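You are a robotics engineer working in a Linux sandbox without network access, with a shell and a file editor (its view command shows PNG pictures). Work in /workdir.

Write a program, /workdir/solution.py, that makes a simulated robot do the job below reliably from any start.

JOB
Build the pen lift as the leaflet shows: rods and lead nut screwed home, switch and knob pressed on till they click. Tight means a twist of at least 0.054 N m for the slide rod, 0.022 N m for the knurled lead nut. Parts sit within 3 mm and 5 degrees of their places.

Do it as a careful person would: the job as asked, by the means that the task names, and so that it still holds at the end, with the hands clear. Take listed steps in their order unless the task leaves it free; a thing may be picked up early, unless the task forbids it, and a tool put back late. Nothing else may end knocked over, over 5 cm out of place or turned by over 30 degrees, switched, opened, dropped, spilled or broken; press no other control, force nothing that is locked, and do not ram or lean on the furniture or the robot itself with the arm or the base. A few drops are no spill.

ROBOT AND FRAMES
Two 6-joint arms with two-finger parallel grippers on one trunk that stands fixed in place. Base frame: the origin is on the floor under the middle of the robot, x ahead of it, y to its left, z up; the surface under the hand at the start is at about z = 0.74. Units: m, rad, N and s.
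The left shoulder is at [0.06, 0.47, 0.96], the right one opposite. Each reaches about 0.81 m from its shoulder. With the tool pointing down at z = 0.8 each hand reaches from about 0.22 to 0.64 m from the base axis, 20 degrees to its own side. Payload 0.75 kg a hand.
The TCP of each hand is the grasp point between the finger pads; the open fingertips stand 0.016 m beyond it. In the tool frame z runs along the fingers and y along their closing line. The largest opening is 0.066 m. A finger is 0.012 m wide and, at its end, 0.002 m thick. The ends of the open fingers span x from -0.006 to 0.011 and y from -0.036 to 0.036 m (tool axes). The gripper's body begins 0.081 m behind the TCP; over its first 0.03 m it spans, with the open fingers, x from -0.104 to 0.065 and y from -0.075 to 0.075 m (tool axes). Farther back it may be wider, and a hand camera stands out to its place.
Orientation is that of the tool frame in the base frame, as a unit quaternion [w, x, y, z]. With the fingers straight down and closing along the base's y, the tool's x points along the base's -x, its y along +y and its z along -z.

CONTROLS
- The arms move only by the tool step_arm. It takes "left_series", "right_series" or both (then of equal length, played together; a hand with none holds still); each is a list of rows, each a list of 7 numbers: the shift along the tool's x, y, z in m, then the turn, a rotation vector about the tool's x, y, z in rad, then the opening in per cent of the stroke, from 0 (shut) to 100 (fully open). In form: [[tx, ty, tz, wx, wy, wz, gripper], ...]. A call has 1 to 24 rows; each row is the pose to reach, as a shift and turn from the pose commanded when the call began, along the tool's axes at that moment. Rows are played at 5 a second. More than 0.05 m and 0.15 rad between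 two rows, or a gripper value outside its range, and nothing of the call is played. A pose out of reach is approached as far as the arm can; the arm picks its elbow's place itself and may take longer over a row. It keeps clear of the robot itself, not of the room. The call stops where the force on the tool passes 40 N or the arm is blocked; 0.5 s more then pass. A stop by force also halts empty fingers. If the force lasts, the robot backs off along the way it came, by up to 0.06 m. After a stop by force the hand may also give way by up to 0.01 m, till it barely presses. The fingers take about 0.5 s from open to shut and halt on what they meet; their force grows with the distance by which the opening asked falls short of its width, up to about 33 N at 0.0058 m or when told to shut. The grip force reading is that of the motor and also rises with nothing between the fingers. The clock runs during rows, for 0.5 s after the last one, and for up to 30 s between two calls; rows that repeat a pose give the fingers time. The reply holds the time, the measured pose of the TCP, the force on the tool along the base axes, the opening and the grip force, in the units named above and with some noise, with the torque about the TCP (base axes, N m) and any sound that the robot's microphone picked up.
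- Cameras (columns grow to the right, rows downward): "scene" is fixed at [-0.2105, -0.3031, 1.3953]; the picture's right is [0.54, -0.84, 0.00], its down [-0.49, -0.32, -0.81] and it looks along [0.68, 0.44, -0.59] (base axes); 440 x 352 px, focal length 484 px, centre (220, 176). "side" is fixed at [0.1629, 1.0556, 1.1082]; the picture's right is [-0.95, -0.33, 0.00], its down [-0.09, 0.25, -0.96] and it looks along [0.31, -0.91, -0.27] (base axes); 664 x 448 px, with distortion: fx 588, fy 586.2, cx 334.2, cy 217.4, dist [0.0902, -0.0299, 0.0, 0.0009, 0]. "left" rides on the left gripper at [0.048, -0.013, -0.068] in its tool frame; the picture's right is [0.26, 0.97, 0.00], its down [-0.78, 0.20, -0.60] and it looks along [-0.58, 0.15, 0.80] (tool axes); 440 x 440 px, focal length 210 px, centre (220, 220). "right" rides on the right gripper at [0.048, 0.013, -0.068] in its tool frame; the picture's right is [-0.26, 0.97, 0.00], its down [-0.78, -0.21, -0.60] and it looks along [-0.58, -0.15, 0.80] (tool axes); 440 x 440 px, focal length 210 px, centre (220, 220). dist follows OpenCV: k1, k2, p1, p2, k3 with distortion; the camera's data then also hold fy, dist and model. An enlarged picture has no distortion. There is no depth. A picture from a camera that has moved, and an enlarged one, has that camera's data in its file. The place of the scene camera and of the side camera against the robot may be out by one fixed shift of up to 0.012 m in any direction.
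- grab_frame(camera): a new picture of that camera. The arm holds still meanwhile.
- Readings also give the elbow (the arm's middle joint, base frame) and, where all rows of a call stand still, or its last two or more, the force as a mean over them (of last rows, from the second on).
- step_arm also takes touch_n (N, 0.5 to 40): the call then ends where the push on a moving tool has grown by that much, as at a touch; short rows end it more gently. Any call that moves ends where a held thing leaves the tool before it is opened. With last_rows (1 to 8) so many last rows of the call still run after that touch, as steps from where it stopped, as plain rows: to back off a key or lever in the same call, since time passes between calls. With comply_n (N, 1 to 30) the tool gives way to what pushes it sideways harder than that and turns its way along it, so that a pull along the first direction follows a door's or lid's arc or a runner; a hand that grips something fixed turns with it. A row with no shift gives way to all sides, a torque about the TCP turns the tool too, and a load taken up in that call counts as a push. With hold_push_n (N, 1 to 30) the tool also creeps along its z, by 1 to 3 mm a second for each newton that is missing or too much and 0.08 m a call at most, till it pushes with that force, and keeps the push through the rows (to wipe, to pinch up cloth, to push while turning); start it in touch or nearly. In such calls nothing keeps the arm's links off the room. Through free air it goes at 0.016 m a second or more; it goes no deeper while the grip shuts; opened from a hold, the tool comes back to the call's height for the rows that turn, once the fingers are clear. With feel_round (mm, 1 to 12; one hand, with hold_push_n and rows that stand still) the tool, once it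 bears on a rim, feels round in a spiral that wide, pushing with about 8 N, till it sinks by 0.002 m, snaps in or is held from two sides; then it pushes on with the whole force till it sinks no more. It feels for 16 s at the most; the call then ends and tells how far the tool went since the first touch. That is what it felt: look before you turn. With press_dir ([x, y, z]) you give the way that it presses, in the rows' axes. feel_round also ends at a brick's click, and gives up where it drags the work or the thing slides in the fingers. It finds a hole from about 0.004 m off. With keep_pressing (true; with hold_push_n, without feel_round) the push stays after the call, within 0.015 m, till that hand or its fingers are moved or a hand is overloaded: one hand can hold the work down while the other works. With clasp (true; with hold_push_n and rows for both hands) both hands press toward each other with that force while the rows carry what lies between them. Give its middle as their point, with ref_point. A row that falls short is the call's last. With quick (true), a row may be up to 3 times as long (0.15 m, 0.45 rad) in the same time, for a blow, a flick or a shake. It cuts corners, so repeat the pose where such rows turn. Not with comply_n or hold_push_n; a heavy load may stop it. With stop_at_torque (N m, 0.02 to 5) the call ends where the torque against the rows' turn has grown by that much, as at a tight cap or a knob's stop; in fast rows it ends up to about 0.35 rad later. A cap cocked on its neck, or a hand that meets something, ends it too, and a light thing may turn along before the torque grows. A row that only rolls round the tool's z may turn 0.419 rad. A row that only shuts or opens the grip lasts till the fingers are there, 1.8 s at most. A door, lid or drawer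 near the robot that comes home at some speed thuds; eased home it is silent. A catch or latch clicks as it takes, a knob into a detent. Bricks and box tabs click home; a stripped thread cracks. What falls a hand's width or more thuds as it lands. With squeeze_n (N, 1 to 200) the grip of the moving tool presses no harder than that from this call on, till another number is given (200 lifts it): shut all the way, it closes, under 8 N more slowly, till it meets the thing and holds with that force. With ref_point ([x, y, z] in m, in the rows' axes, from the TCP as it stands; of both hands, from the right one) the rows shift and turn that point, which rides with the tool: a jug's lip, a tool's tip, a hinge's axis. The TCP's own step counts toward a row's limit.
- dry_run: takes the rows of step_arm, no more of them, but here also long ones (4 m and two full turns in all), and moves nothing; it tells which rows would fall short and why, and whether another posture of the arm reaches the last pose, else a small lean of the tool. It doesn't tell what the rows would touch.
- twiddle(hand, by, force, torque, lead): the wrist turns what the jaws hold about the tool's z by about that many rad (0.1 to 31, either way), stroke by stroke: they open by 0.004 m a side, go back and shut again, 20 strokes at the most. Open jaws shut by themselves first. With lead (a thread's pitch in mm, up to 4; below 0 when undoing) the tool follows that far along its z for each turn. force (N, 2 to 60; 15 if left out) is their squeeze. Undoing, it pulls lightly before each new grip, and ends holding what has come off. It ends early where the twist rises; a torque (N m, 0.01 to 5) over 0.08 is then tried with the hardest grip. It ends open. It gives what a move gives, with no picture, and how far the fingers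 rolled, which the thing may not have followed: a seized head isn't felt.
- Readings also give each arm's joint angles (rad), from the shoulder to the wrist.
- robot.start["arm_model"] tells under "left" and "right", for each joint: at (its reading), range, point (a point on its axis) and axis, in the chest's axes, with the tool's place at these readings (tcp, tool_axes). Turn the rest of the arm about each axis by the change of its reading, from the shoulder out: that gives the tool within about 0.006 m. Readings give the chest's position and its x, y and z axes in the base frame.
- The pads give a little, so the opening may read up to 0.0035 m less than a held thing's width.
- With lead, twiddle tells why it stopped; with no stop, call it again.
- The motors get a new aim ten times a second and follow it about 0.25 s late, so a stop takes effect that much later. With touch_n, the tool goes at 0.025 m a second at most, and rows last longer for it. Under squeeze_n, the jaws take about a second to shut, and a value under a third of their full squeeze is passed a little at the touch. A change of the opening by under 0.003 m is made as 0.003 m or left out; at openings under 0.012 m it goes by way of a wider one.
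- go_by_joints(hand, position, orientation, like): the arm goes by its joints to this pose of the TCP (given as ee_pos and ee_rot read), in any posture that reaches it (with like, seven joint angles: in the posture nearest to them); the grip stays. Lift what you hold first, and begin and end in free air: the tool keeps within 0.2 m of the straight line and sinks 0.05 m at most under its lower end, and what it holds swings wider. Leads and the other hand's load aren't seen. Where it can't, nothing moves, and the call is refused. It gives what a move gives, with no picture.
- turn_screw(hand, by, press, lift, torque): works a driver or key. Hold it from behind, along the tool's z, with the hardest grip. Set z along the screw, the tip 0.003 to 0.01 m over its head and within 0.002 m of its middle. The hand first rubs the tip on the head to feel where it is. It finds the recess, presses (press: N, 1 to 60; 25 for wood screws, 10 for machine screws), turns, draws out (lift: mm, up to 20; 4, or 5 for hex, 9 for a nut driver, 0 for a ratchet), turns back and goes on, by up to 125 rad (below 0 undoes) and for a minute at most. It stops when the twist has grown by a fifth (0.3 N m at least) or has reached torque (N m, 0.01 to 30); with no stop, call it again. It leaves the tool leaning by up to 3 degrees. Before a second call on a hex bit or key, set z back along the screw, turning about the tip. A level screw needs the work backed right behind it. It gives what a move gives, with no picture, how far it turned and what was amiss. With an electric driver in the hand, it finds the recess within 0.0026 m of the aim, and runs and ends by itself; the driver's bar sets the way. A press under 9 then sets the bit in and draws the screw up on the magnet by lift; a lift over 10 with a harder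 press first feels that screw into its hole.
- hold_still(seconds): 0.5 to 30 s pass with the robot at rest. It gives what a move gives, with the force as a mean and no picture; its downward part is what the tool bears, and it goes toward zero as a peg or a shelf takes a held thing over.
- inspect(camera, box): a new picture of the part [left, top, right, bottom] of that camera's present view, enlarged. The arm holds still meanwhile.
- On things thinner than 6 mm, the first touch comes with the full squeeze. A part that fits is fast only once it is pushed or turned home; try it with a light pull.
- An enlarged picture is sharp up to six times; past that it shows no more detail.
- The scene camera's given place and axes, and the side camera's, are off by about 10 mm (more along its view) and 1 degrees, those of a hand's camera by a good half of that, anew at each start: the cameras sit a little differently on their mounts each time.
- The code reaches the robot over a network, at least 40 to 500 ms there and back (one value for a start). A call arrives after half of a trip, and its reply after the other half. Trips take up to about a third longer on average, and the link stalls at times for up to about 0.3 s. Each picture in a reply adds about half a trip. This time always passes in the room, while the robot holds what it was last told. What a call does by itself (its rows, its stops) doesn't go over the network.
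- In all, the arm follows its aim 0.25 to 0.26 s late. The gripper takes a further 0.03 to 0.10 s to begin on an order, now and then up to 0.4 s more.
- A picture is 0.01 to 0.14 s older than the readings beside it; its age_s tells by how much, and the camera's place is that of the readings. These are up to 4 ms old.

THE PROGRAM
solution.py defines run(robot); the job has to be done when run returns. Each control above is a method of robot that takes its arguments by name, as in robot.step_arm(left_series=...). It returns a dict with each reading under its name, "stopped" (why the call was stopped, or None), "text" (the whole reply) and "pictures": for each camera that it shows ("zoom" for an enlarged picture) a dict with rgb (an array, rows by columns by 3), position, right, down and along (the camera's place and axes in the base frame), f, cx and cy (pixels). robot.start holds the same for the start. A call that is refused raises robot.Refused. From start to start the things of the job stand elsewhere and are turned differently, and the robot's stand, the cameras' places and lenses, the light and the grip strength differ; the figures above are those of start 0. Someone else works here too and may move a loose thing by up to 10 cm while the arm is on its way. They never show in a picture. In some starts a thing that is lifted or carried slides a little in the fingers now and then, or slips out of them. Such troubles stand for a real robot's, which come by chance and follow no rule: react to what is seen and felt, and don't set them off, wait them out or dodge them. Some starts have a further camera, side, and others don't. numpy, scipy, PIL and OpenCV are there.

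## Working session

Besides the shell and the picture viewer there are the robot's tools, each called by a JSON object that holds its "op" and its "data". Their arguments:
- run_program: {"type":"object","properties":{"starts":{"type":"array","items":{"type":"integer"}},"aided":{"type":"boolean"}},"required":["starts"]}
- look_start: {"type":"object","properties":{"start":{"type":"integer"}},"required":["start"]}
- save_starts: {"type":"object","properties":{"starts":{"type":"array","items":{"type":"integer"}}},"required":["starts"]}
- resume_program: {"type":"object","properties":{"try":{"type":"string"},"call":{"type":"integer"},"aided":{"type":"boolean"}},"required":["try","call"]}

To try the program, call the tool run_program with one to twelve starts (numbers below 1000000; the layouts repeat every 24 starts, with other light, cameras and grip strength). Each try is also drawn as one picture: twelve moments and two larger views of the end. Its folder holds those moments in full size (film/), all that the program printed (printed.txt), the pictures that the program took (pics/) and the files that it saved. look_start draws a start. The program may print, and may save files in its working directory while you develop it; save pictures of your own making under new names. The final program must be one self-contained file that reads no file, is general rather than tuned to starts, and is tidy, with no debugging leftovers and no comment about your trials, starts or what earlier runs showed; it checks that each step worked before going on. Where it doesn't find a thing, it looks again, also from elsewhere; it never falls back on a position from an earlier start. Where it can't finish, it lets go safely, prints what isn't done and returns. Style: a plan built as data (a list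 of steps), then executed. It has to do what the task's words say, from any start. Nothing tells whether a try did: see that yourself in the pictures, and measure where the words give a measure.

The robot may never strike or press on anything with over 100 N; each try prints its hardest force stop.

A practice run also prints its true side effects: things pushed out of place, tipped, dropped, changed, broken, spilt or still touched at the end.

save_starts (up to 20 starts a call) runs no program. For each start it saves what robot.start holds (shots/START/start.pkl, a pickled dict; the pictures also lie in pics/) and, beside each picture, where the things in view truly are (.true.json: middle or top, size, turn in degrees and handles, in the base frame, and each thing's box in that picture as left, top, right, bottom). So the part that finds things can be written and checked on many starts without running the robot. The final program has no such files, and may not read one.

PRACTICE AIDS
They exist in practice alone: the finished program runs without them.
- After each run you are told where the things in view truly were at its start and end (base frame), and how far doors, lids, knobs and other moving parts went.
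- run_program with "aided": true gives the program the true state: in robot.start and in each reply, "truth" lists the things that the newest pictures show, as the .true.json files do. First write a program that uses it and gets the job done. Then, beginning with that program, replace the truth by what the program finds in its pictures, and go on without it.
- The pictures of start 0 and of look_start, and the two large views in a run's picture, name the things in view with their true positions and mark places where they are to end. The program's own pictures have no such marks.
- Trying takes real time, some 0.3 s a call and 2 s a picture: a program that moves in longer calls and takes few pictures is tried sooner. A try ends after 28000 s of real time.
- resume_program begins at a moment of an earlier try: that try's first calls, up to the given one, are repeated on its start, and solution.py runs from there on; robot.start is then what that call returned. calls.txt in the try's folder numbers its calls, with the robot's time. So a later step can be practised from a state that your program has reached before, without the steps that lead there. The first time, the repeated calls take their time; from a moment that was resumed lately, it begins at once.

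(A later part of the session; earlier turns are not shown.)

```bash
cd /workdir; cat src/a_kin.py src/c_hand.py src/d_arm.py
```

```text
import time  #D
from contextlib import contextmanager
from functools import cached_property, lru_cache
from itertools import product

import cv2
import numpy as np
from scipy import ndimage
from scipy.spatial.transform import Rotation

EX, EY, EZ = np.eye(3)
MM = 0.001
TABLE = 0.74


# ---------------------------------------------------------------- geometry

def unit(v):
    return v / np.maximum(np.linalg.norm(v, axis=-1, keepdims=True), 1e-12)


def norm(v):
    return float(np.linalg.norm(v))


def wrap(a, period=2 * np.pi):
    return (a + period / 2) % period - period / 2


def turn(w):
    """Rotation matrix of a rotation vector."""
    return cv2.Rodrigues(np.asarray(w, float))[0]


def turn_vector(R):
    return Rotation.from_matrix(R).as_rotvec()


def nearest_rotation(M):
    return Rotation.from_matrix(M).as_matrix()


def frame(p=(0, 0, 0), R=None):
    T = np.eye(4)
    T[:3, 3] = p
    if R is not None:
        T[:3, :3] = R
    return T


def inv(T):
    return frame(-T[:3, :3].T @ T[:3, 3], T[:3, :3].T)


def apply(T, points):
    return np.asarray(points, float) @ T[:3, :3].T + T[:3, 3]


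def shifted(T, d):
    return frame(T[:3, 3] + d, T[:3, :3])


def angle_between(a, b):
    return float(np.arctan2(norm(np.cross(a, b)), np.dot(a, b)))


def swing(a, b):
    """The smallest rotation that takes direction a to direction b."""
    axis = np.cross(a, b)
    if norm(axis) < 1e-9:
        axis = np.cross(a, EX if abs(a[0]) < 0.9 else EY)
    return turn(unit(axis) * angle_between(a, b))


def blend(A, B, s):
    R = turn(s * turn_vector(B[:3, :3] @ A[:3, :3].T)) @ A[:3, :3]
    return frame(A[:3, 3] + s * (B[:3, 3] - A[:3, 3]), R)


def heading(a):
    return np.array([np.cos(a), np.sin(a), 0.0])


def tool_axes(azimuth, pitch=0.0):
    """Fingers down and the camera on the side `azimuth`; pitch > 0 lifts the camera over the fingers."""
    return turn(EZ * azimuth) @ np.diag([1.0, -1.0, -1.0]) @ turn(EY * pitch)


# ---------------------------------------------------------------- arm kinematics

class Kinematics:
    """A six-joint arm with a spherical wrist, measured from the robot's own arm model."""
    JOINTS = [0, 1, 3, 4, 5, 6]

    def __init__(self, start, hand):
        model = start["arm_model"][hand]
        at = np.array(model["at"])[self.JOINTS]
        points = np.array(model["point"])[self.JOINTS]
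        axes = np.array(model["axis"])[self.JOINTS]
        self.low, self.high = np.array(model["range"])[self.JOINTS].T
        self.side = float(np.sign(axes[0, 2]))
        self.shoulder = points[1] + np.round(start["chest position"], 3)
        upper = points[2] - points[1]
        self.upper = norm(upper)
        self.fore = round(norm(points[4] - points[2]), 3)
        self.hand = norm(np.array(model["tcp"]) - points[4])
        self.crank = np.arctan2(upper @ heading(self.side * at[0]), upper[2]) - at[1]

    def chain(self, q):
        """The tool's pose, and a point on each joint's axis with that axis."""
        s = self.side
        R1 = turn(EZ * s * q[0])
        R3 = R1 @ turn(EY * (q[1] + q[2]))
        R4 = R3 @ turn(EZ * s * q[3])
        R5 = R4 @ turn(EY * q[4])
        elbow = self.shoulder + R1 @ turn(EY * (q[1] + self.crank))[:, 2] * self.upper
        wrist = elbow + R3[:, 2] * self.fore
        T = frame(wrist + R5[:, 2] * self.hand, R5 @ turn(EZ * s * q[5]))
        points = np.array([self.shoulder, self.shoulder, elbow, wrist, wrist, wrist])
        axes = np.array([s * EZ, R1[:, 1], R1[:, 1], s * R3[:, 2], R4[:, 1], s * R5[:, 2]])
        return T, points, axes

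    def forward(self, q):
        return self.chain(q)[0]

    def jacobian(self, q):
        T, points, axes = self.chain(q)
        return np.vstack([np.cross(axes, T[:3, 3] - points).T, axes.T])

    def inverse(self, T, stretch=1.0):
        """Joint angles for a tool pose (elbow up, wrist not flipped), or None."""
        d = T[:3, 3] - T[:3, 2] * self.hand - self.shoulder
        reach = norm(d)
        if not 0.16 < reach < stretch * (self.upper + self.fore):
            return None
        yaw = np.arctan2(d[1], d[0])
        bend = np.arccos((reach ** 2 - self.upper ** 2 - self.fore ** 2) / (2 * self.upper * self.fore))
        lean = (np.arctan2(np.hypot(d[0], d[1]), d[2])
                - np.arctan2(self.fore * np.sin(bend), self.upper + self.fore * np.cos(bend)))
        W = (turn(EZ * yaw) @ turn(EY * (lean + bend))).T @ T[:3, :3]
        return np.array([self.side * yaw, lean - self.crank, bend + self.crank,
                         self.side * np.arctan2(W[1, 2], W[0, 2]), np.arccos(np.clip(W[2, 2], -1, 1)),
                         self.side * np.arctan2(W[2, 1], -W[2, 0])])


# ---------------------------------------------------------------- the gripper's shape

STROKE = 66 * MM
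PADS = np.array([3.3, 0.0, 15.3]) * MM
# Sections of a finger in mm: z, least and greatest x, inner and outer y beyond half the opening.
FINGER = np.array([[15.3, -1.6, 8.3, 0.0, 2.0], [-20, -14.3, 15.4, 3.5, 15.5], [-38, -21, 23, 5.3, 23],
                   [-49, -25, 29, 6.7, 25], [-64, -24, 27, 8, 25], [-81, -18, 21, 8, 26]])


def finger_corners(width, side, sections=FINGER):
    corners = [[[x, side * (y + width / 2 / MM), z] for x, y in ((x0, y0), (x1, y0), (x1, y1), (x0, y1))]
               for z, x0, x1, y0, y1 in sections]
    return np.array(corners) * MM


@lru_cache
def hand_cloud(width_mm):
    """Balls (x, y, z, radius) that cover the hand, with a margin that grows away from the fingertips."""
    points = []
    for z in (15.3, 11, 6, 0, -7, -14, -22, -30, -39, -49, -60, -71):
        x0, x1, y0, y1 = (np.interp(-z, -FINGER[:, 0], column) for column in FINGER.T[1:])
        ring = box_skin([x0, y0 + width_mm / 2], [x1, y1 + width_mm / 2], 4 + (15.3 - z) / 12)
        points += [np.c_[ring * [1, side], np.full(len(ring), z)] for side in (-1, 1)]
    for low, high in (([-22, -75, -110], [25, 75, -77]), ([-84, -22, -110], [66, 22, -82]),
                      ([-106, -22, -135], [-50, 22, -96]), ([44, -25, -92], [68, 25, -68])):
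        points.append(box_skin(low, high, 13))
    points = np.vstack(points)
    margin = 0.05 * np.linalg.norm(points - [3.3, 0, 15.3], axis=1) * np.clip((15.3 - points[:, 2]) / 60, 0, 1)
    return np.vstack([np.c_[points, margin], [[0, 0, z, 52] for z in (-130, -165, -200)]]) * MM


def finger_outline(width):
    """The edges of the fingers that the hand's own camera sees against the room."""
    shape = Shape(1.0)
    for side in (-1, 1):
        y = width / 2 / MM - 0.07
        inner, outer = np.array([-1.59, side * y, 15.34]), np.array([8.25, side * (y + 2.03), 15.34])
        shape.line(inner, [8.25, side * y, 15.34])
        shape.line(inner, inner + 55 * np.array([-0.359, side * 0.101, -1]))
        shape.line(outer, outer + 36 * np.array([0.199, side * 0.443, -1]))
    return shape


def free_of_fingers(view, width):
    """The pixels not covered by the fingers; the view's pose is given in the tool frame."""
    covered = np.zeros(view.rgb.shape[:2], np.uint8)
    for side in (-1, 1):
        uv = np.clip(view.project(finger_corners(width, side)), -3e4, 3e4)
        for pair in zip(uv, uv[1:]):
            cv2.fillConvexPoly(covered, cv2.convexHull(np.vstack(pair).round().astype(np.int32)), 1)
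    grow = 2 * int(1.5 + view.f / 250) + 1
    return cv2.dilate(covered, np.ones((grow, grow), np.uint8)) == 0


def uncover(view, points):
    """Frees the pixels of a held part's upper end, which stands between the fingers in plain sight."""
    points = points[(points[:, 2] < 0) & (points[:, 2] > -0.03)]
    if len(points):
        hull = cv2.convexHull(view.project(points).round().astype(np.int32))
        free = cv2.fillConvexPoly(view.free.astype(np.uint8), hull, 1)
        view.free = cv2.polylines(free, [hull], True, 1, int(view.f / 20)) > 0
    return view


def fit_camera_mount(picture, nominal, width):
    """Where the camera truly sits in the tool frame, judged from the fingers in its picture."""
    view, shape = View(picture, nominal), finger_outline(width)
    edges = EdgeMap(view, 0.5, 50)
    guesses = [edges.slide(shape, frame(nominal[:3, :3] @ [x, y, z]))
               for x in (-0.008, 0, 0.008) for y in (-0.008, 0, 0.008) for z in np.arange(-7, 8) * 0.003]
    guesses.sort(key=lambda guess: -guess[0])
    fits = [Fit([view], shape, np.eye(4), spread(10, 1), start, 3 * MM, pivot=nominal[:3, 3])
            for _, start in guesses[:4]]
    best = max(fits, key=lambda fit: fit.support * fit.count)
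    return inv(best.pose) @ nominal, best.support


# ---------------------------------------------------------------- one arm

class Trouble(Exception):
    """A move or a check did not go as it should; `thing` is a part whose place is now in doubt."""

    def __init__(self, what, thing=None):
        super().__init__(what)
        self.thing = thing


class GivingUp(Exception):
    """Trying again would not help."""


def picture_pose(picture):
    return frame(picture["position"], nearest_rotation(np.array([picture[k] for k in ("right", "down", "along")]).T))


class Arm:
    """An arm with its hand camera. Poses are true ones: the joint readings plus calibrated offsets."""
    # How far a joint rests from its aim (sag) and lags behind it (slack), in rad; the shoulder's grow with its load.
    SAG = np.array([0.0, 3.0, 7.0, 0.0, 1.0, 0.0]) * 1e-3
    SLACK = np.array([2.8, 8.5, 8.5, 3.2, 4.0, 3.0]) * 1e-3
    LOAD_SAG, LOAD_SLACK = np.eye(6)[1] * 3.0e-3, np.eye(6)[1] * 1.85e-3
    STIFFNESS = np.array([180.0, 180.0, 240.0, 65.0, 65.0, 65.0])

    def __init__(self, robot, hand):
        self.robot, self.hand = robot, hand
        self.kin = Kinematics(robot.start, hand)
        self.offsets = np.zeros(6)
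        self.bias = np.zeros((2, 6))
        self.opening, self.clicked, self.mat = STROKE, False, None
        self.take(robot.start)
        self.aim, self.aim_known = self.q, False
        picture = robot.start["pictures"][hand]
        self.given_mount, self.pictures = inv(self.reading) @ picture_pose(picture), 1
        self.mount, self.mount_support = fit_camera_mount(picture, self.given_mount, self.width)
        self.whole, self.whole_width = View(picture, self.mount), None
        self.load, self.push = None, 0.0

    def take(self, reply):
        w, x, y, z = reply[self.hand + "_ee_rot"]
        self.reply = reply
        self.clicked |= any(sound in str(reply.get("heard")) for sound in ("snap", "click"))
        self.reading = frame(reply[self.hand + "_ee_pos"], Rotation.from_quat([x, y, z, w]).as_matrix())
        self.width = reply[self.hand + "_gripper_width"]
        q = self.kin.inverse(self.reading)
        self.q = np.array(reply[self.hand + "_joint angles"])[self.kin.JOINTS] if q is None else q

    def pose_at(self, q):
        return self.kin.forward(q + self.offsets)

    @property
    def pose(self):
        return self.pose_at(self.q)

    def joints_for(self, pose, stretch=0.985):
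        """Joint readings at which the tool truly has this pose, or None if the arm can't hold it well."""
        q = self.kin.inverse(pose, stretch)
        if q is None or q[4] < 0.2 or abs(q[3]) > 2.0:
            return None
        q, margin = q - self.offsets, 0.025 + min(2 * (1 - stretch), 0.05)
        return q if np.all(q > self.kin.low + margin) and np.all(q < self.kin.high - margin) else None

    def reach(self, pose):
        q = self.joints_for(pose, 0.997)
        if q is None:
            raise Trouble(f"the {self.hand} arm can't reach there")
        return q

    def lag(self, q, direction):
        """Reading minus aim for joints that last moved in this direction (-1 to 1 each)."""
        T, points, _ = self.kin.chain(q)
        levers = (np.array([points[2], points[3], points[3] + 0.09 * T[:3, 2]]) - points[0])
        load = 9.81 * np.dot([0.75, 0.35, 0.8], levers @ heading(self.kin.side * q[0]))
        learnt = (self.bias[0] * (1 - direction) + self.bias[1] * (1 + direction)) / 2
        return self.SAG + self.LOAD_SAG * load - direction * (self.SLACK + self.LOAD_SLACK * load) + learnt

    def aim_for(self, q, direction, push):
        """The motors' aim that holds these readings while the tool presses down with `push` newtons."""
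        down = push - (self.load.kind.weight if self.load else 0.0)
        return q - self.lag(q, direction) - down * self.kin.jacobian(q)[2] / self.STIFFNESS

    def restate_aim(self):
        """Tell the motors an absolute aim again; needed in free air at the start and after a stop."""
        aim = self.q - self.lag(self.q, 0)
        T = self.kin.forward(aim)
        x, y, z, w = Rotation.from_matrix(T[:3, :3]).as_quat().tolist()
        self.take(self.robot.go_by_joints(hand=self.hand, position=T[:3, 3].tolist(), orientation=[w, x, y, z],
                                          like=np.insert(aim, 2, 0).tolist()))
        self.aim, self.aim_known = aim, True

    def play(self, aims, **options):
        """Send the motors through these aims, with rows in between where they lie too far apart."""
        rows, most = [self.aim], 0.41 if options.get("quick") else 0.14
        for aim in aims:
            for count in range(1, 200):
                between = np.linspace(rows[-1], aim, count + 1)
                poses = [self.kin.forward(q) for q in between]
                steps = [inv(a) @ b for a, b in zip(poses, poses[1:])]
                if all(norm(T[:3, 3]) < 0.042 and np.trace(T) > 2 + 2 * np.cos(most) for T in steps):
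                    break
            rows += list(between[1:])
        for first in range(1, len(rows), 24):
            back = inv(self.kin.forward(self.aim))
            steps = [back @ self.kin.forward(aim) for aim in rows[first:first + 24]]
            series = [[*T[:3, 3].tolist(), *turn_vector(T[:3, :3]).tolist(), 100 * self.opening / STROKE]
                      for T in steps]
            self.take(self.robot.step_arm(**{self.hand + "_series": series}, **options))
            self.aim = rows[first + len(steps) - 1]
            halt = self.reply["stopped"] or next((why for key, why in self.reply.items() if "out of reach" in key), None)
            if halt:
                self.aim, self.aim_known, self.push = self.q - self.lag(self.q, 0), False, 0.0
                raise Trouble(f"the {self.hand} arm was stopped: {halt}")

    def follow(self, path, learn=True, push=0.0, **options):
        """Move through joint readings, taking up the joints' slack first and easing into the last one."""
        path = [self.q, *path]
        last = path[-1] - path[-2]
        directions = [np.clip((b - a) / 0.0008, -1, 1) for a, b in zip(path, path[1:])]
        under_way = min(push, self.push)
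        aims = [self.aim_for(self.q, 0, force) for force in np.arange(self.push - 4, under_way, -4)]
        aims += [self.aim_for(self.q, 0.85 * directions[0], under_way)]
        aims += [self.aim_for(q, d, under_way) for q, d in zip(path[1:], directions)]
        size = max(np.abs(last).max(), 1e-6)
        aims[-1:] = [aims[-1] - last * min(share, most / size) for share, most in ((0.4, 0.03), (0.1, 0.006), (0, 0))]
        aims += [self.aim_for(path[-1], directions[-1], force)
                 for force in np.linspace(under_way, push, 1 + int(np.ceil((push - under_way) / 1.5)))[1:]]
        self.push = push
        self.play(aims, **options)
        if learn:
            miss = np.clip(self.q - path[-1], -0.008, 0.008)
            self.bias += 0.12 * miss * np.abs(directions[-1]) + 0.25 * miss * np.clip(
                [-directions[-1], directions[-1]], 0, 1)

    def line_to(self, pose, step=12 * MM):
        here = self.pose
        n = int(max(norm(pose[:3, 3] - here[:3, 3]) / step,
                    norm(turn_vector(pose[:3, :3] @ here[:3, :3].T)) / 0.12)) + 1
        return [self.reach(blend(here, pose, (i + 1) / n)) for i in range(n)]

    def glide(self, pose, learn=True, step=12 * MM, push=0.0):
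        self.follow(self.line_to(pose, step), learn, push)

    def settle(self, pose, point=PADS, within=0.5 * MM, tries=6):
        """Move to a pose, then correct until the given point of the tool is where it belongs."""
        bias = self.bias.copy()
        self.glide(pose)
        for left in range(tries, -1, -1):
            miss = apply(pose, point) - apply(self.pose, point)
            if norm(miss) > 2.5 * MM: log("miss", self.hand, tries - left, miss / MM)  #D
            if norm(miss * [1, 1, 0.5]) > (10 if left else 4) * MM:
                self.bias = bias
                raise Trouble(f"the {self.hand} hand is held up by something")
            if norm(miss * [1, 1, 0.5]) < within or not left:
                return miss
            skew = norm(turn_vector(pose[:3, :3] @ self.pose[:3, :3].T))
            self.glide(pose if skew > 0.015 else shifted(self.pose, miss))

    def press_until_click(self, pose, most):
        """Bears down harder and harder at a pose, up to `most` newtons, and eases off again."""
        q = self.reach(pose)
        downward = -np.clip(self.kin.jacobian(q)[2] / 0.1, -1, 1)
        try:
            while not self.clicked and self.push < most:
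                forces = np.linspace(self.push, min(self.push + 3, most), 4)
                self.push = forces[-1]
                self.play([self.aim_for(q, downward, force) for force in forces])
                log("pressed", self.push, (self.pose - pose)[:3, 3] / MM, self.reply["left_ft_force"])  #D
        except Trouble:
            fail()  #D
            self.restate_aim()
        self.follow([self.q], False)

    def grip(self, opening, **options):
        self.opening = float(np.clip(opening, 0, STROKE))
        self.play([self.aim] * 3, **options)

    def look(self, point=None, radius=None):
        """A picture from the hand camera: the whole view, or enlarged round a point."""
        if point is None:
            return self.view_of(self.robot.grab_frame(camera=self.hand)["pictures"][self.hand])
        return self.look_at(point[None], radius)

    def lens(self, pose=None):
        """The camera's whole view as it would be at a tool pose."""
        if self.whole_width != self.width:
            self.whole.pose, self.whole_width = self.mount, self.width
            self.whole.free = free_of_fingers(self.whole, self.width)
        return self.whole.seen_from((self.pose if pose is None else pose) @ self.mount)

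    def look_at(self, points, margin):
        lens = self.lens()
        uv = np.vstack([lens.project(points + side * margin * unit(np.cross(points - lens.pose[:3, 3], axis)))
                        for axis in lens.pose[:3, :2].T for side in (-1, 1)])
        uv = np.clip(uv, 0, lens.size)
        return self.look_in((uv.min(0) + uv.max(0)) / 2, np.ptp(uv, axis=0).max())

    def look_in(self, centre, side):
        full = self.whole.size.min()
        side = int(np.clip(side, full / 6 + 1, full - 2))
        left, top = np.clip(np.asarray(centre) - side / 2, 0, full - side).astype(int).tolist()
        return self.view_of(self.robot.inspect(camera=self.hand,
                                               box=[left, top, left + side, top + side])["pictures"]["zoom"])

    def view_of(self, picture):
        given = picture_pose(picture)
        self.pictures += 1
        self.given_mount = blend(self.given_mount, inv(self.reading) @ given, 1 / self.pictures)
        q = self.kin.inverse(given @ inv(self.given_mount))
        self.q = self.q if q is None else q
        view = View(picture, self.mount)
        view.free = free_of_fingers(view, self.width)
        view.arm, view.q, view.pose = self, self.q, self.pose @ self.mount
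        return view
```

```bash
cd /workdir; cat src/e_parts.py src/g_bench.py
```

```text
# ---------------------------------------------------------------- the things of the job (sizes in mm)

BOARD_TOP = 9 * MM
ROD_X, ROD_Y = 52.0, 10.0
SEAT_X, PEN_Y = 26.3, -42.0
HOLDERS = {"slide rod": [(70.5, 76), (5, 76)], "pen": [(72, 12)]}


def board_shape():
    return Shape(6.0).block(-109.8, 109.8, -109.8, 109.8, 0, 9, corner=2)


def holder_board_shape():
    shape = board_shape()
    for at in HOLDERS["slide rod"]:
        shape.drum(11.35, 9, 44.4, at).ring(7, 44.4, at)
    for at in HOLDERS["pen"]:
        shape.drum(12, 9, 51.5, at).ring(7.6, 51.5, at)
    return shape.drum(4.5, 9, 17, (-75, 8)).drum(4.5, 9, 17, (-15, 8))


def peg_board_shape():
    shape = board_shape().solid(-75, -67, -82, -42, 9, 15.5).solid(-5, 3, -82, -42, 9, 15.5)
    for x, y, top in ((-78, 77, 16), (-20, 77, 16), (36, 77, 13), (-78, 20, 13), (-20, 20, 13), (36, 20, 14),
                      (76, -62, 13)):
        shape.drum(4.7, 9, top, (x, y), rims=())
    return shape


def leaflet_shape():
    return Shape(8.0).oblong(-210, 210, 0, 300, 0).solid(-212, 212, -2, 302, -60, 0)


def trunk_shape():
    return Shape(100.0).solid(-200, 195, -650, 650, 0, 842).drum(122, 0, 915, (60, 470)).drum(122, 0, 915, (60, -470))


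def base_shape():
    shape = Shape(3.0).oblong(-84.7, 84.7, -54.7, 54.7, 13.8, 2).oblong(-85, 85, -55, 55, 0, 2)
    shape.solid(-84.8, 84.8, -54.8, 54.8, 0, 13.8)
    for x in (-ROD_X, ROD_X):
        shape.drum(10.6, 13.8, 30, (x, ROD_Y)).ring(4.7, 30, (x, ROD_Y))
    shape.block(-25.6, 25.6, ROD_Y - 25.6, ROD_Y + 25.6, 13.8, 21.4, 1)
    return shape.oblong(-21.5, 21.5, ROD_Y - 21.5, ROD_Y + 21.5, 21.4, 1)


def motor_shape():
    shape = Shape().oblong(-21, 21, -21, 21, 0, 4).oblong(-21, 21, -21, 21, 38, 4)
    shape.solid(-21, 21, -17, 17, 0, 38).solid(-17, 17, -21, 21, 0, 38)
    for x, y in ((1, 1), (1, -1), (-1, 1), (-1, -1)):
        shape.line([21 * x, 17 * y, 38], [17 * x, 21 * y, 38]).ring(1.6, 38, (15.6 * x, 15.6 * y), 8)
        shape.line([21 * x, 17 * y, 0], [21 * x, 17 * y, 38]).line([17 * x, 21 * y, 0], [17 * x, 21 * y, 38])
    return shape.drum(11, 38, 40, rims=(1,)).drum(4, 40, 104, rims=(1,)).drum(3, 104, 153.3, rims=(1,)).ring(2.2, 154)


def rod_shape():
    shape = Shape().drum(3, 0, 8, rims=(0,)).drum(4.97, 8, 112)
    return shape.drum(3.4, 112, 121.3, rims=(1,)).ring(1.9, 123)


def pen_shape():
    shape = Shape().drum(1, 0, 12, rims=()).drum(5.5, 12, 62, rims=(0,))
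    return shape.drum(7.9, 62, 68).drum(5.5, 68, 106.6, rims=(1,)).ring(4.1, 108)


def carriage_shape():
    shape = Shape(2.5).block(-70, 70, -15, 15, 0, 16, 2).solid(-11.9, 11.9, -55.9, -14, 0, 16.2)
    for z in (0, 16.2):
        shape.line([-10, -55.9, z], [10, -55.9, z])
        for x in (-11.9, 11.9):
            shape.line([x, -54, z], [x, -16, z])
    shape.ring(9.85, 16, (-ROD_X, 0)).ring(9.85, 16, (ROD_X, 0)).ring(4.7, 16).ring(5.8, 16.2, (0, PEN_Y))
    return shape.oblong(SEAT_X - 7.7, SEAT_X + 7.7, -12.4, 12.4, 19.3)


def bridge_shape():
    shape = Shape(2.5).block(-65, 65, -13.9, 13.9, 0, 12, 2).ring(9.9, 12, least=60).ring(4, 0)
    for z in (0, 12):
        shape.ring(3.8, z, (-ROD_X, 0)).ring(3.8, z, (ROD_X, 0))
    return shape


def switch_shape():
    shape = Shape(1.2).block(-6, 6, -9.9, 9.9, 0, 14.9, 0.5).drum(2.2, 14.9, 18.4)
    for x, y in ((1, 1), (1, -1), (-1, 1), (-1, -1)):
        shape.line([6 * x, 9.9 * y, 0], [6 * x, 9.9 * y, 14.9])
    return shape


def tube(r, height, bore, *rings, rims=(0, 1)):
    """A tube with further rings, each given by its radius and its distance from either end."""
    shape = Shape(1.2, bore).drum(r, 0, height, rims=rims)
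    for ring, z in rings:
        shape.ring(ring, z).ring(ring, height - z)
    return shape


def nut_shape():
    shape = Shape(1.2, 4.1).drum(10.9, 0, 11).drum(6.5, 11, 16, rims=(0,))
    return shape.ring(6.25, 16).ring(4.5, 16).ring(4.5, 0)


def knob_shape():
    shape = Shape(1.2).drum(13.75, 0, 12).drum(13, 12, 14.8, rims=(1,))
    return shape.drum(11.8, 14.8, 16, rims=(1,)).ring(3.6, 0)


class Kind:
    """A kind of part. It looks the same `folds` times a turn (0: round), and also upside down if it `flips`.

    Its `colours` are those of the faces that look up; a bearing's ends have a `seal` of another colour.
    Each pinch is the point between the fingertips, the heading of the closing line and the width there.
    """

    def __init__(self, name, shape, colours, pinches, folds=0, flips=False, weight=0.2, middle=None, seal=None):
        self.name, self.shape, self.folds, self.flips, self.weight = name, shape, folds, flips, weight
        self.colours, self.seal = colours.split(), seal
        self.pinches = [(np.array(point) * MM, heading(a), width * MM) for point, a, width in pinches]
        self.middle = shape.bounds.mean(0) if middle is None else np.array(middle) * MM
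        self.radius = norm(np.ptp(shape.bounds, axis=0)) / 2
        self.span = np.abs(shape.bounds - self.middle).min(0).max()
        self.height = float(shape.bounds[1, 2])


def all_round(width, *heights):
    return [((0, 0, z), a, width) for z in heights for a in np.arange(12) * np.pi / 12]


BASE = Kind("base", base_shape(), "grey dark", [((0, ROD_Y, 16), a, 51.2) for a in (0, np.pi / 2)], folds=1,
            weight=2.0)
MOTOR = Kind("motor", motor_shape(), "grey dark", all_round(8, 82) + [((0, 0, 22), a, 42) for a in (0, np.pi / 2)],
             folds=1, weight=2.0, middle=(0, 0, 19))
ROD = Kind("slide rod", rod_shape(), "grey dark", all_round(10, 94))
SLEEVE = Kind("stop sleeve", tube(9, 34, 5.3, (5.9, 0)), "grey", all_round(18, 20), flips=True)
CARRIAGE = Kind("carriage", carriage_shape(), "orange", [((x, 0, 6), np.pi / 2, 30) for x in (-22, 22)], folds=1,
                middle=(0, -7, 8))
BUSH = Kind("linear bearing", tube(9.5, 29, 0, (9.2, 0), (7.95, 0), (9.5, 3.8), rims=()), "grey",
            all_round(19, 18), flips=True, seal="dark")
NUT = Kind("lead nut", nut_shape(), "brass", all_round(21.8, 5))
SWITCH = Kind("switch", switch_shape(), "blue red", [((0, 0, 7), np.pi / 2, 19.8), ((0, 0, 7), 0, 12)], folds=2)
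BUMPER = Kind("bumper", tube(11, 10, 5.3, (6.5, 0), (5.3, 1.2)), "dark", all_round(22, 4), flips=True)
BRIDGE = Kind("bridge", bridge_shape(), "orange", [((x, 0, 4), np.pi / 2, 27.8) for x in (0, -15, 15)], folds=2)
BEARING = Kind("red bearing", tube(9.5, 8, 3.2, (8.03, 0), (5.32, 0), (3.85, 0)), "grey", all_round(19, 3),
               flips=True, seal="red")
KNOB = Kind("knob", knob_shape(), "dark", all_round(27.5, 5))
PEN = Kind("pen", pen_shape(), "green", all_round(11, 90))
WEIGHT = Kind("weight", tube(12.5, 15, 5.8, (6.5, 0)), "orange", all_round(25, 5), flips=True)


# ---------------------------------------------------------------- what stands where, and free ways between it

class Thing:
    """A part: loose on the table, in a hand (`hold`, tool frame) or fitted (`seat`, the base's frame)."""

    def __init__(self, kind, pose):
        self.kind, self.pose = kind, pose
        self.hold = self.first_hold = self.seat = self.width = None
        self.moved = self.is_fast = False
        self.turns = self.presses = self.troubles = 0

    @property
    def middle(self):
        return apply(self.pose, self.kind.middle)

    def distance(self, point):
        return self.kind.shape.distance(apply(inv(self.pose), point[None]))[0]

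    def covers(self, other):
        above = apply(inv(self.pose), apply(other.pose, other.kind.shape.skin) + EZ * 6 * MM)
        is_higher = self.middle[2] + 0.1 * self.kind.radius > other.middle[2] + 0.1 * other.kind.radius
        return is_higher and self.kind.shape.distance(above).min() < -1.5 * MM


def balls_at(pose, balls):
    return np.c_[apply(pose, balls[:, :3]), balls[:, 3] if balls.shape[1] > 3 else np.zeros(len(balls))]


def arm_balls(arm, q, width, thin=1):
    """Balls that cover the hand and the forearm."""
    T, points, _ = arm.kin.chain(q + arm.offsets)
    forearm = np.c_[np.linspace(points[2], points[3], 7), np.full(7, 0.05)]
    return np.vstack([balls_at(T, hand_cloud(round(width / MM))[::-thin]), forearm])


class Bench:
    CELL = 5 * MM
    TRUNK = trunk_shape(), np.eye(4)

    def __init__(self):
        self.level = TABLE
        self.bare = None
        self.fixtures, self.planned, self.emptied = [], [], []
        self.things = []
        self.base = None

    def move_base(self, pose):
        self.base.pose = pose
        for thing in self.fitted():
            thing.pose = pose @ thing.seat

    def fitted(self, kind=None):
        return [t for t in self.things if t.seat is not None and kind in (None, t.kind)]

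    def loose(self, kind=None):
        return [t for t in self.things if t.seat is None and t.hold is None and kind in (None, t.kind)]

    def assembly(self, steps=None):
        """The shape of the base with the parts that are on it, or with those of these steps."""
        shape = Shape()
        for part in self.fitted() if steps is None else [self.base, *steps]:
            shape.join(part.kind.shape, part.seat[:3, 3])
        return shape

    @contextmanager
    def as_planned(self):
        """Counts the finished pen lift among the obstacles for a while."""
        fixtures, self.fixtures = self.fixtures, self.fixtures[:3] + self.planned
        try:
            yield
        finally:
            self.fixtures = fixtures

    def lacks(self, kind):
        return sum(t.kind is kind for t in self.things) < max(1, sum(step.kind is kind for step in PLAN))

    def holders(self, kind):
        places = [[x * MM, y * MM, BOARD_TOP] for x, y in HOLDERS.get(kind.name, [])]
        return apply(self.fixtures[0][1], np.reshape(places, (-1, 3)))

    def filled_holders(self, kind):
        return [place for place in self.holders(kind) if all(norm(place - other) > 0.025 for other in self.emptied)]

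    def solids(self, *skip):
        return self.fixtures + [(t.kind.shape, t.pose) for t in self.things if t.hold is None and t not in skip]

    def gaps(self, balls, *skip, far=0.03, table=True):
        """How far each ball is from the nearest obstacle, up to `far`."""
        gaps = np.minimum(balls[:, 2] - balls[:, 3] - self.level if table else np.full(len(balls), far), far)
        index = np.flatnonzero(balls[:, 2] < self.level + 0.35)
        points, reach = balls[index, :3], balls[index, 3] + far
        for shape, pose in self.solids(*skip) + [self.TRUNK]:
            low, high = shape.bounds
            middle, half = apply(pose, (low + high) / 2), np.abs(pose[:3, :3]) @ (high - low) / 2
            near = np.flatnonzero(np.abs(points[:, 1] - middle[1]) < half[1] + reach)
            near = near[(np.abs(points[near] - middle) - half).max(1) < reach[near]]
            if len(near):
                distance = shape.distance(apply(inv(pose), points[near])) - reach[near] + far
                gaps[index[near]] = np.minimum(gaps[index[near]], distance)
        return gaps

    def off_boards(self, points):
        """How far points lie beyond the edges of the boards; below zero over one."""
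        return np.min([np.abs(apply(inv(pose), points)[..., :2]).max(-1) for _, pose in self.fixtures[:2]], 0) - 0.11

    def levels_near(self, point, radius):
        """The heights at which a part may rest here: on the mat, a board, its pegs or the base plate."""
        off = self.off_boards(point)
        on_base = self.base is not None and self.base.distance(point) < radius
        return self.level + np.array([0, BOARD_TOP, 14 * MM])[[off > -radius, off < radius, off < 0 or on_base]]

    def spots(self, *skip):
        """Level places on the mat and the boards, with the free radius round each."""
        grid, found = table_grid(self.CELL, self.level), []
        off = self.off_boards(grid)
        skins = np.vstack([apply(pose, shape.skin) for shape, pose in self.solids(*skip)])
        for free, height in ((self.bare & (off > 0), 0), (off < 0, BOARD_TOP)):
            cells = (skins[skins[:, 2] > self.level + height + 2 * MM] - grid[0, 0])[:, :2] / self.CELL
            free[tuple(np.clip(np.round(cells), 0, np.array(free.shape) - 1).astype(int).T)] = False
            radius = (ndimage.distance_transform_edt(free) - 0.5) * self.CELL
            found.append(np.dstack([grid + EZ * height, radius])[::2, ::2].reshape(-1, 4))
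        found = np.vstack(found)
        return found[found[:, 3] > 0.015]

    def room(self, arm, poses, width, *skip):
        """The hand's least clearance over these tool poses; None if the arm can't reach one of them."""
        path = [arm.joints_for(pose) for pose in poses]
        if any(q is None for q in path) or np.ptp(path, axis=0).max() > 2:
            return None
        return self.gaps(np.vstack([arm_balls(arm, q, width) for q in path]), *skip, far=0.015).min()

    def route(self, arm, goal, load=None):
        """Joint readings that lead to a tool pose, over whatever stands in the way."""
        ends = arm.q, arm.joints_for(goal)
        if ends[1] is None:
            raise Trouble(f"the {arm.hand} arm can't reach there")
        best = None
        for height in (0, 0.09, 0.14, 0.19, 0.24, 0.29, 0.34):
            vias = [raised(arm, pose, self.level + height) for pose in (arm.pose, goal)]
            corners = [ends[0], *[q for q in vias if q is not None], ends[1]]
            path = np.vstack([np.linspace(a, b, 2 + int(joint_way(b - a) / 0.015))
                              for a, b in zip(corners, corners[1:])])
            balls = [arm_balls(arm, q, arm.width, 3) for q in path]
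            if load:
                balls = [np.vstack([b, balls_at(arm.pose_at(q) @ load.hold, load.kind.shape.skin)])
                         for b, q in zip(balls, path)]
            gaps = self.gaps(np.vstack(balls)).reshape(len(path), -1).min(1)
            way = np.r_[0, np.cumsum([joint_way(step) for step in np.diff(path, axis=0)])]
            wanted = np.minimum(0.022, np.minimum(gaps[0] + 0.08 * way, gaps[-1] + 0.08 * (way[-1] - way)) - 2 * MM)
            lack = max((wanted - gaps).max(), 0)
            if best is None or lack < best[0] - MM:
                best = lack, gaps.min() - min(gaps[0], gaps[-1], 6 * MM), corners
            if lack < MM:
                break
        if best[1] < -3 * MM:
            raise Trouble(f"the {arm.hand} arm has no free way")
        return [q for via in best[2][1:-1] for q in (via, via)] + [ends[1]]


def joint_way(step):
    """About how far the hand's corners travel when the joints make this step."""
    return norm(step * [0.5, 0.45, 0.35, 0.15, 0.2, 0.08])


def raised(arm, pose, z):
    """Joint readings for a tool pose lifted to a height, and drawn in as far as that takes."""
    if z < pose[2, 3] + 0.01:
        return None
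    inward = unit((arm.kin.shoulder - pose[:3, 3]) * [1, 1, 0])
    tries = (arm.joints_for(shifted(pose, EZ * (z - pose[2, 3]) + inward * d), 0.975) for d in np.arange(0, 0.2, 0.01))
    return next((q for q in tries if q is not None), None)
```

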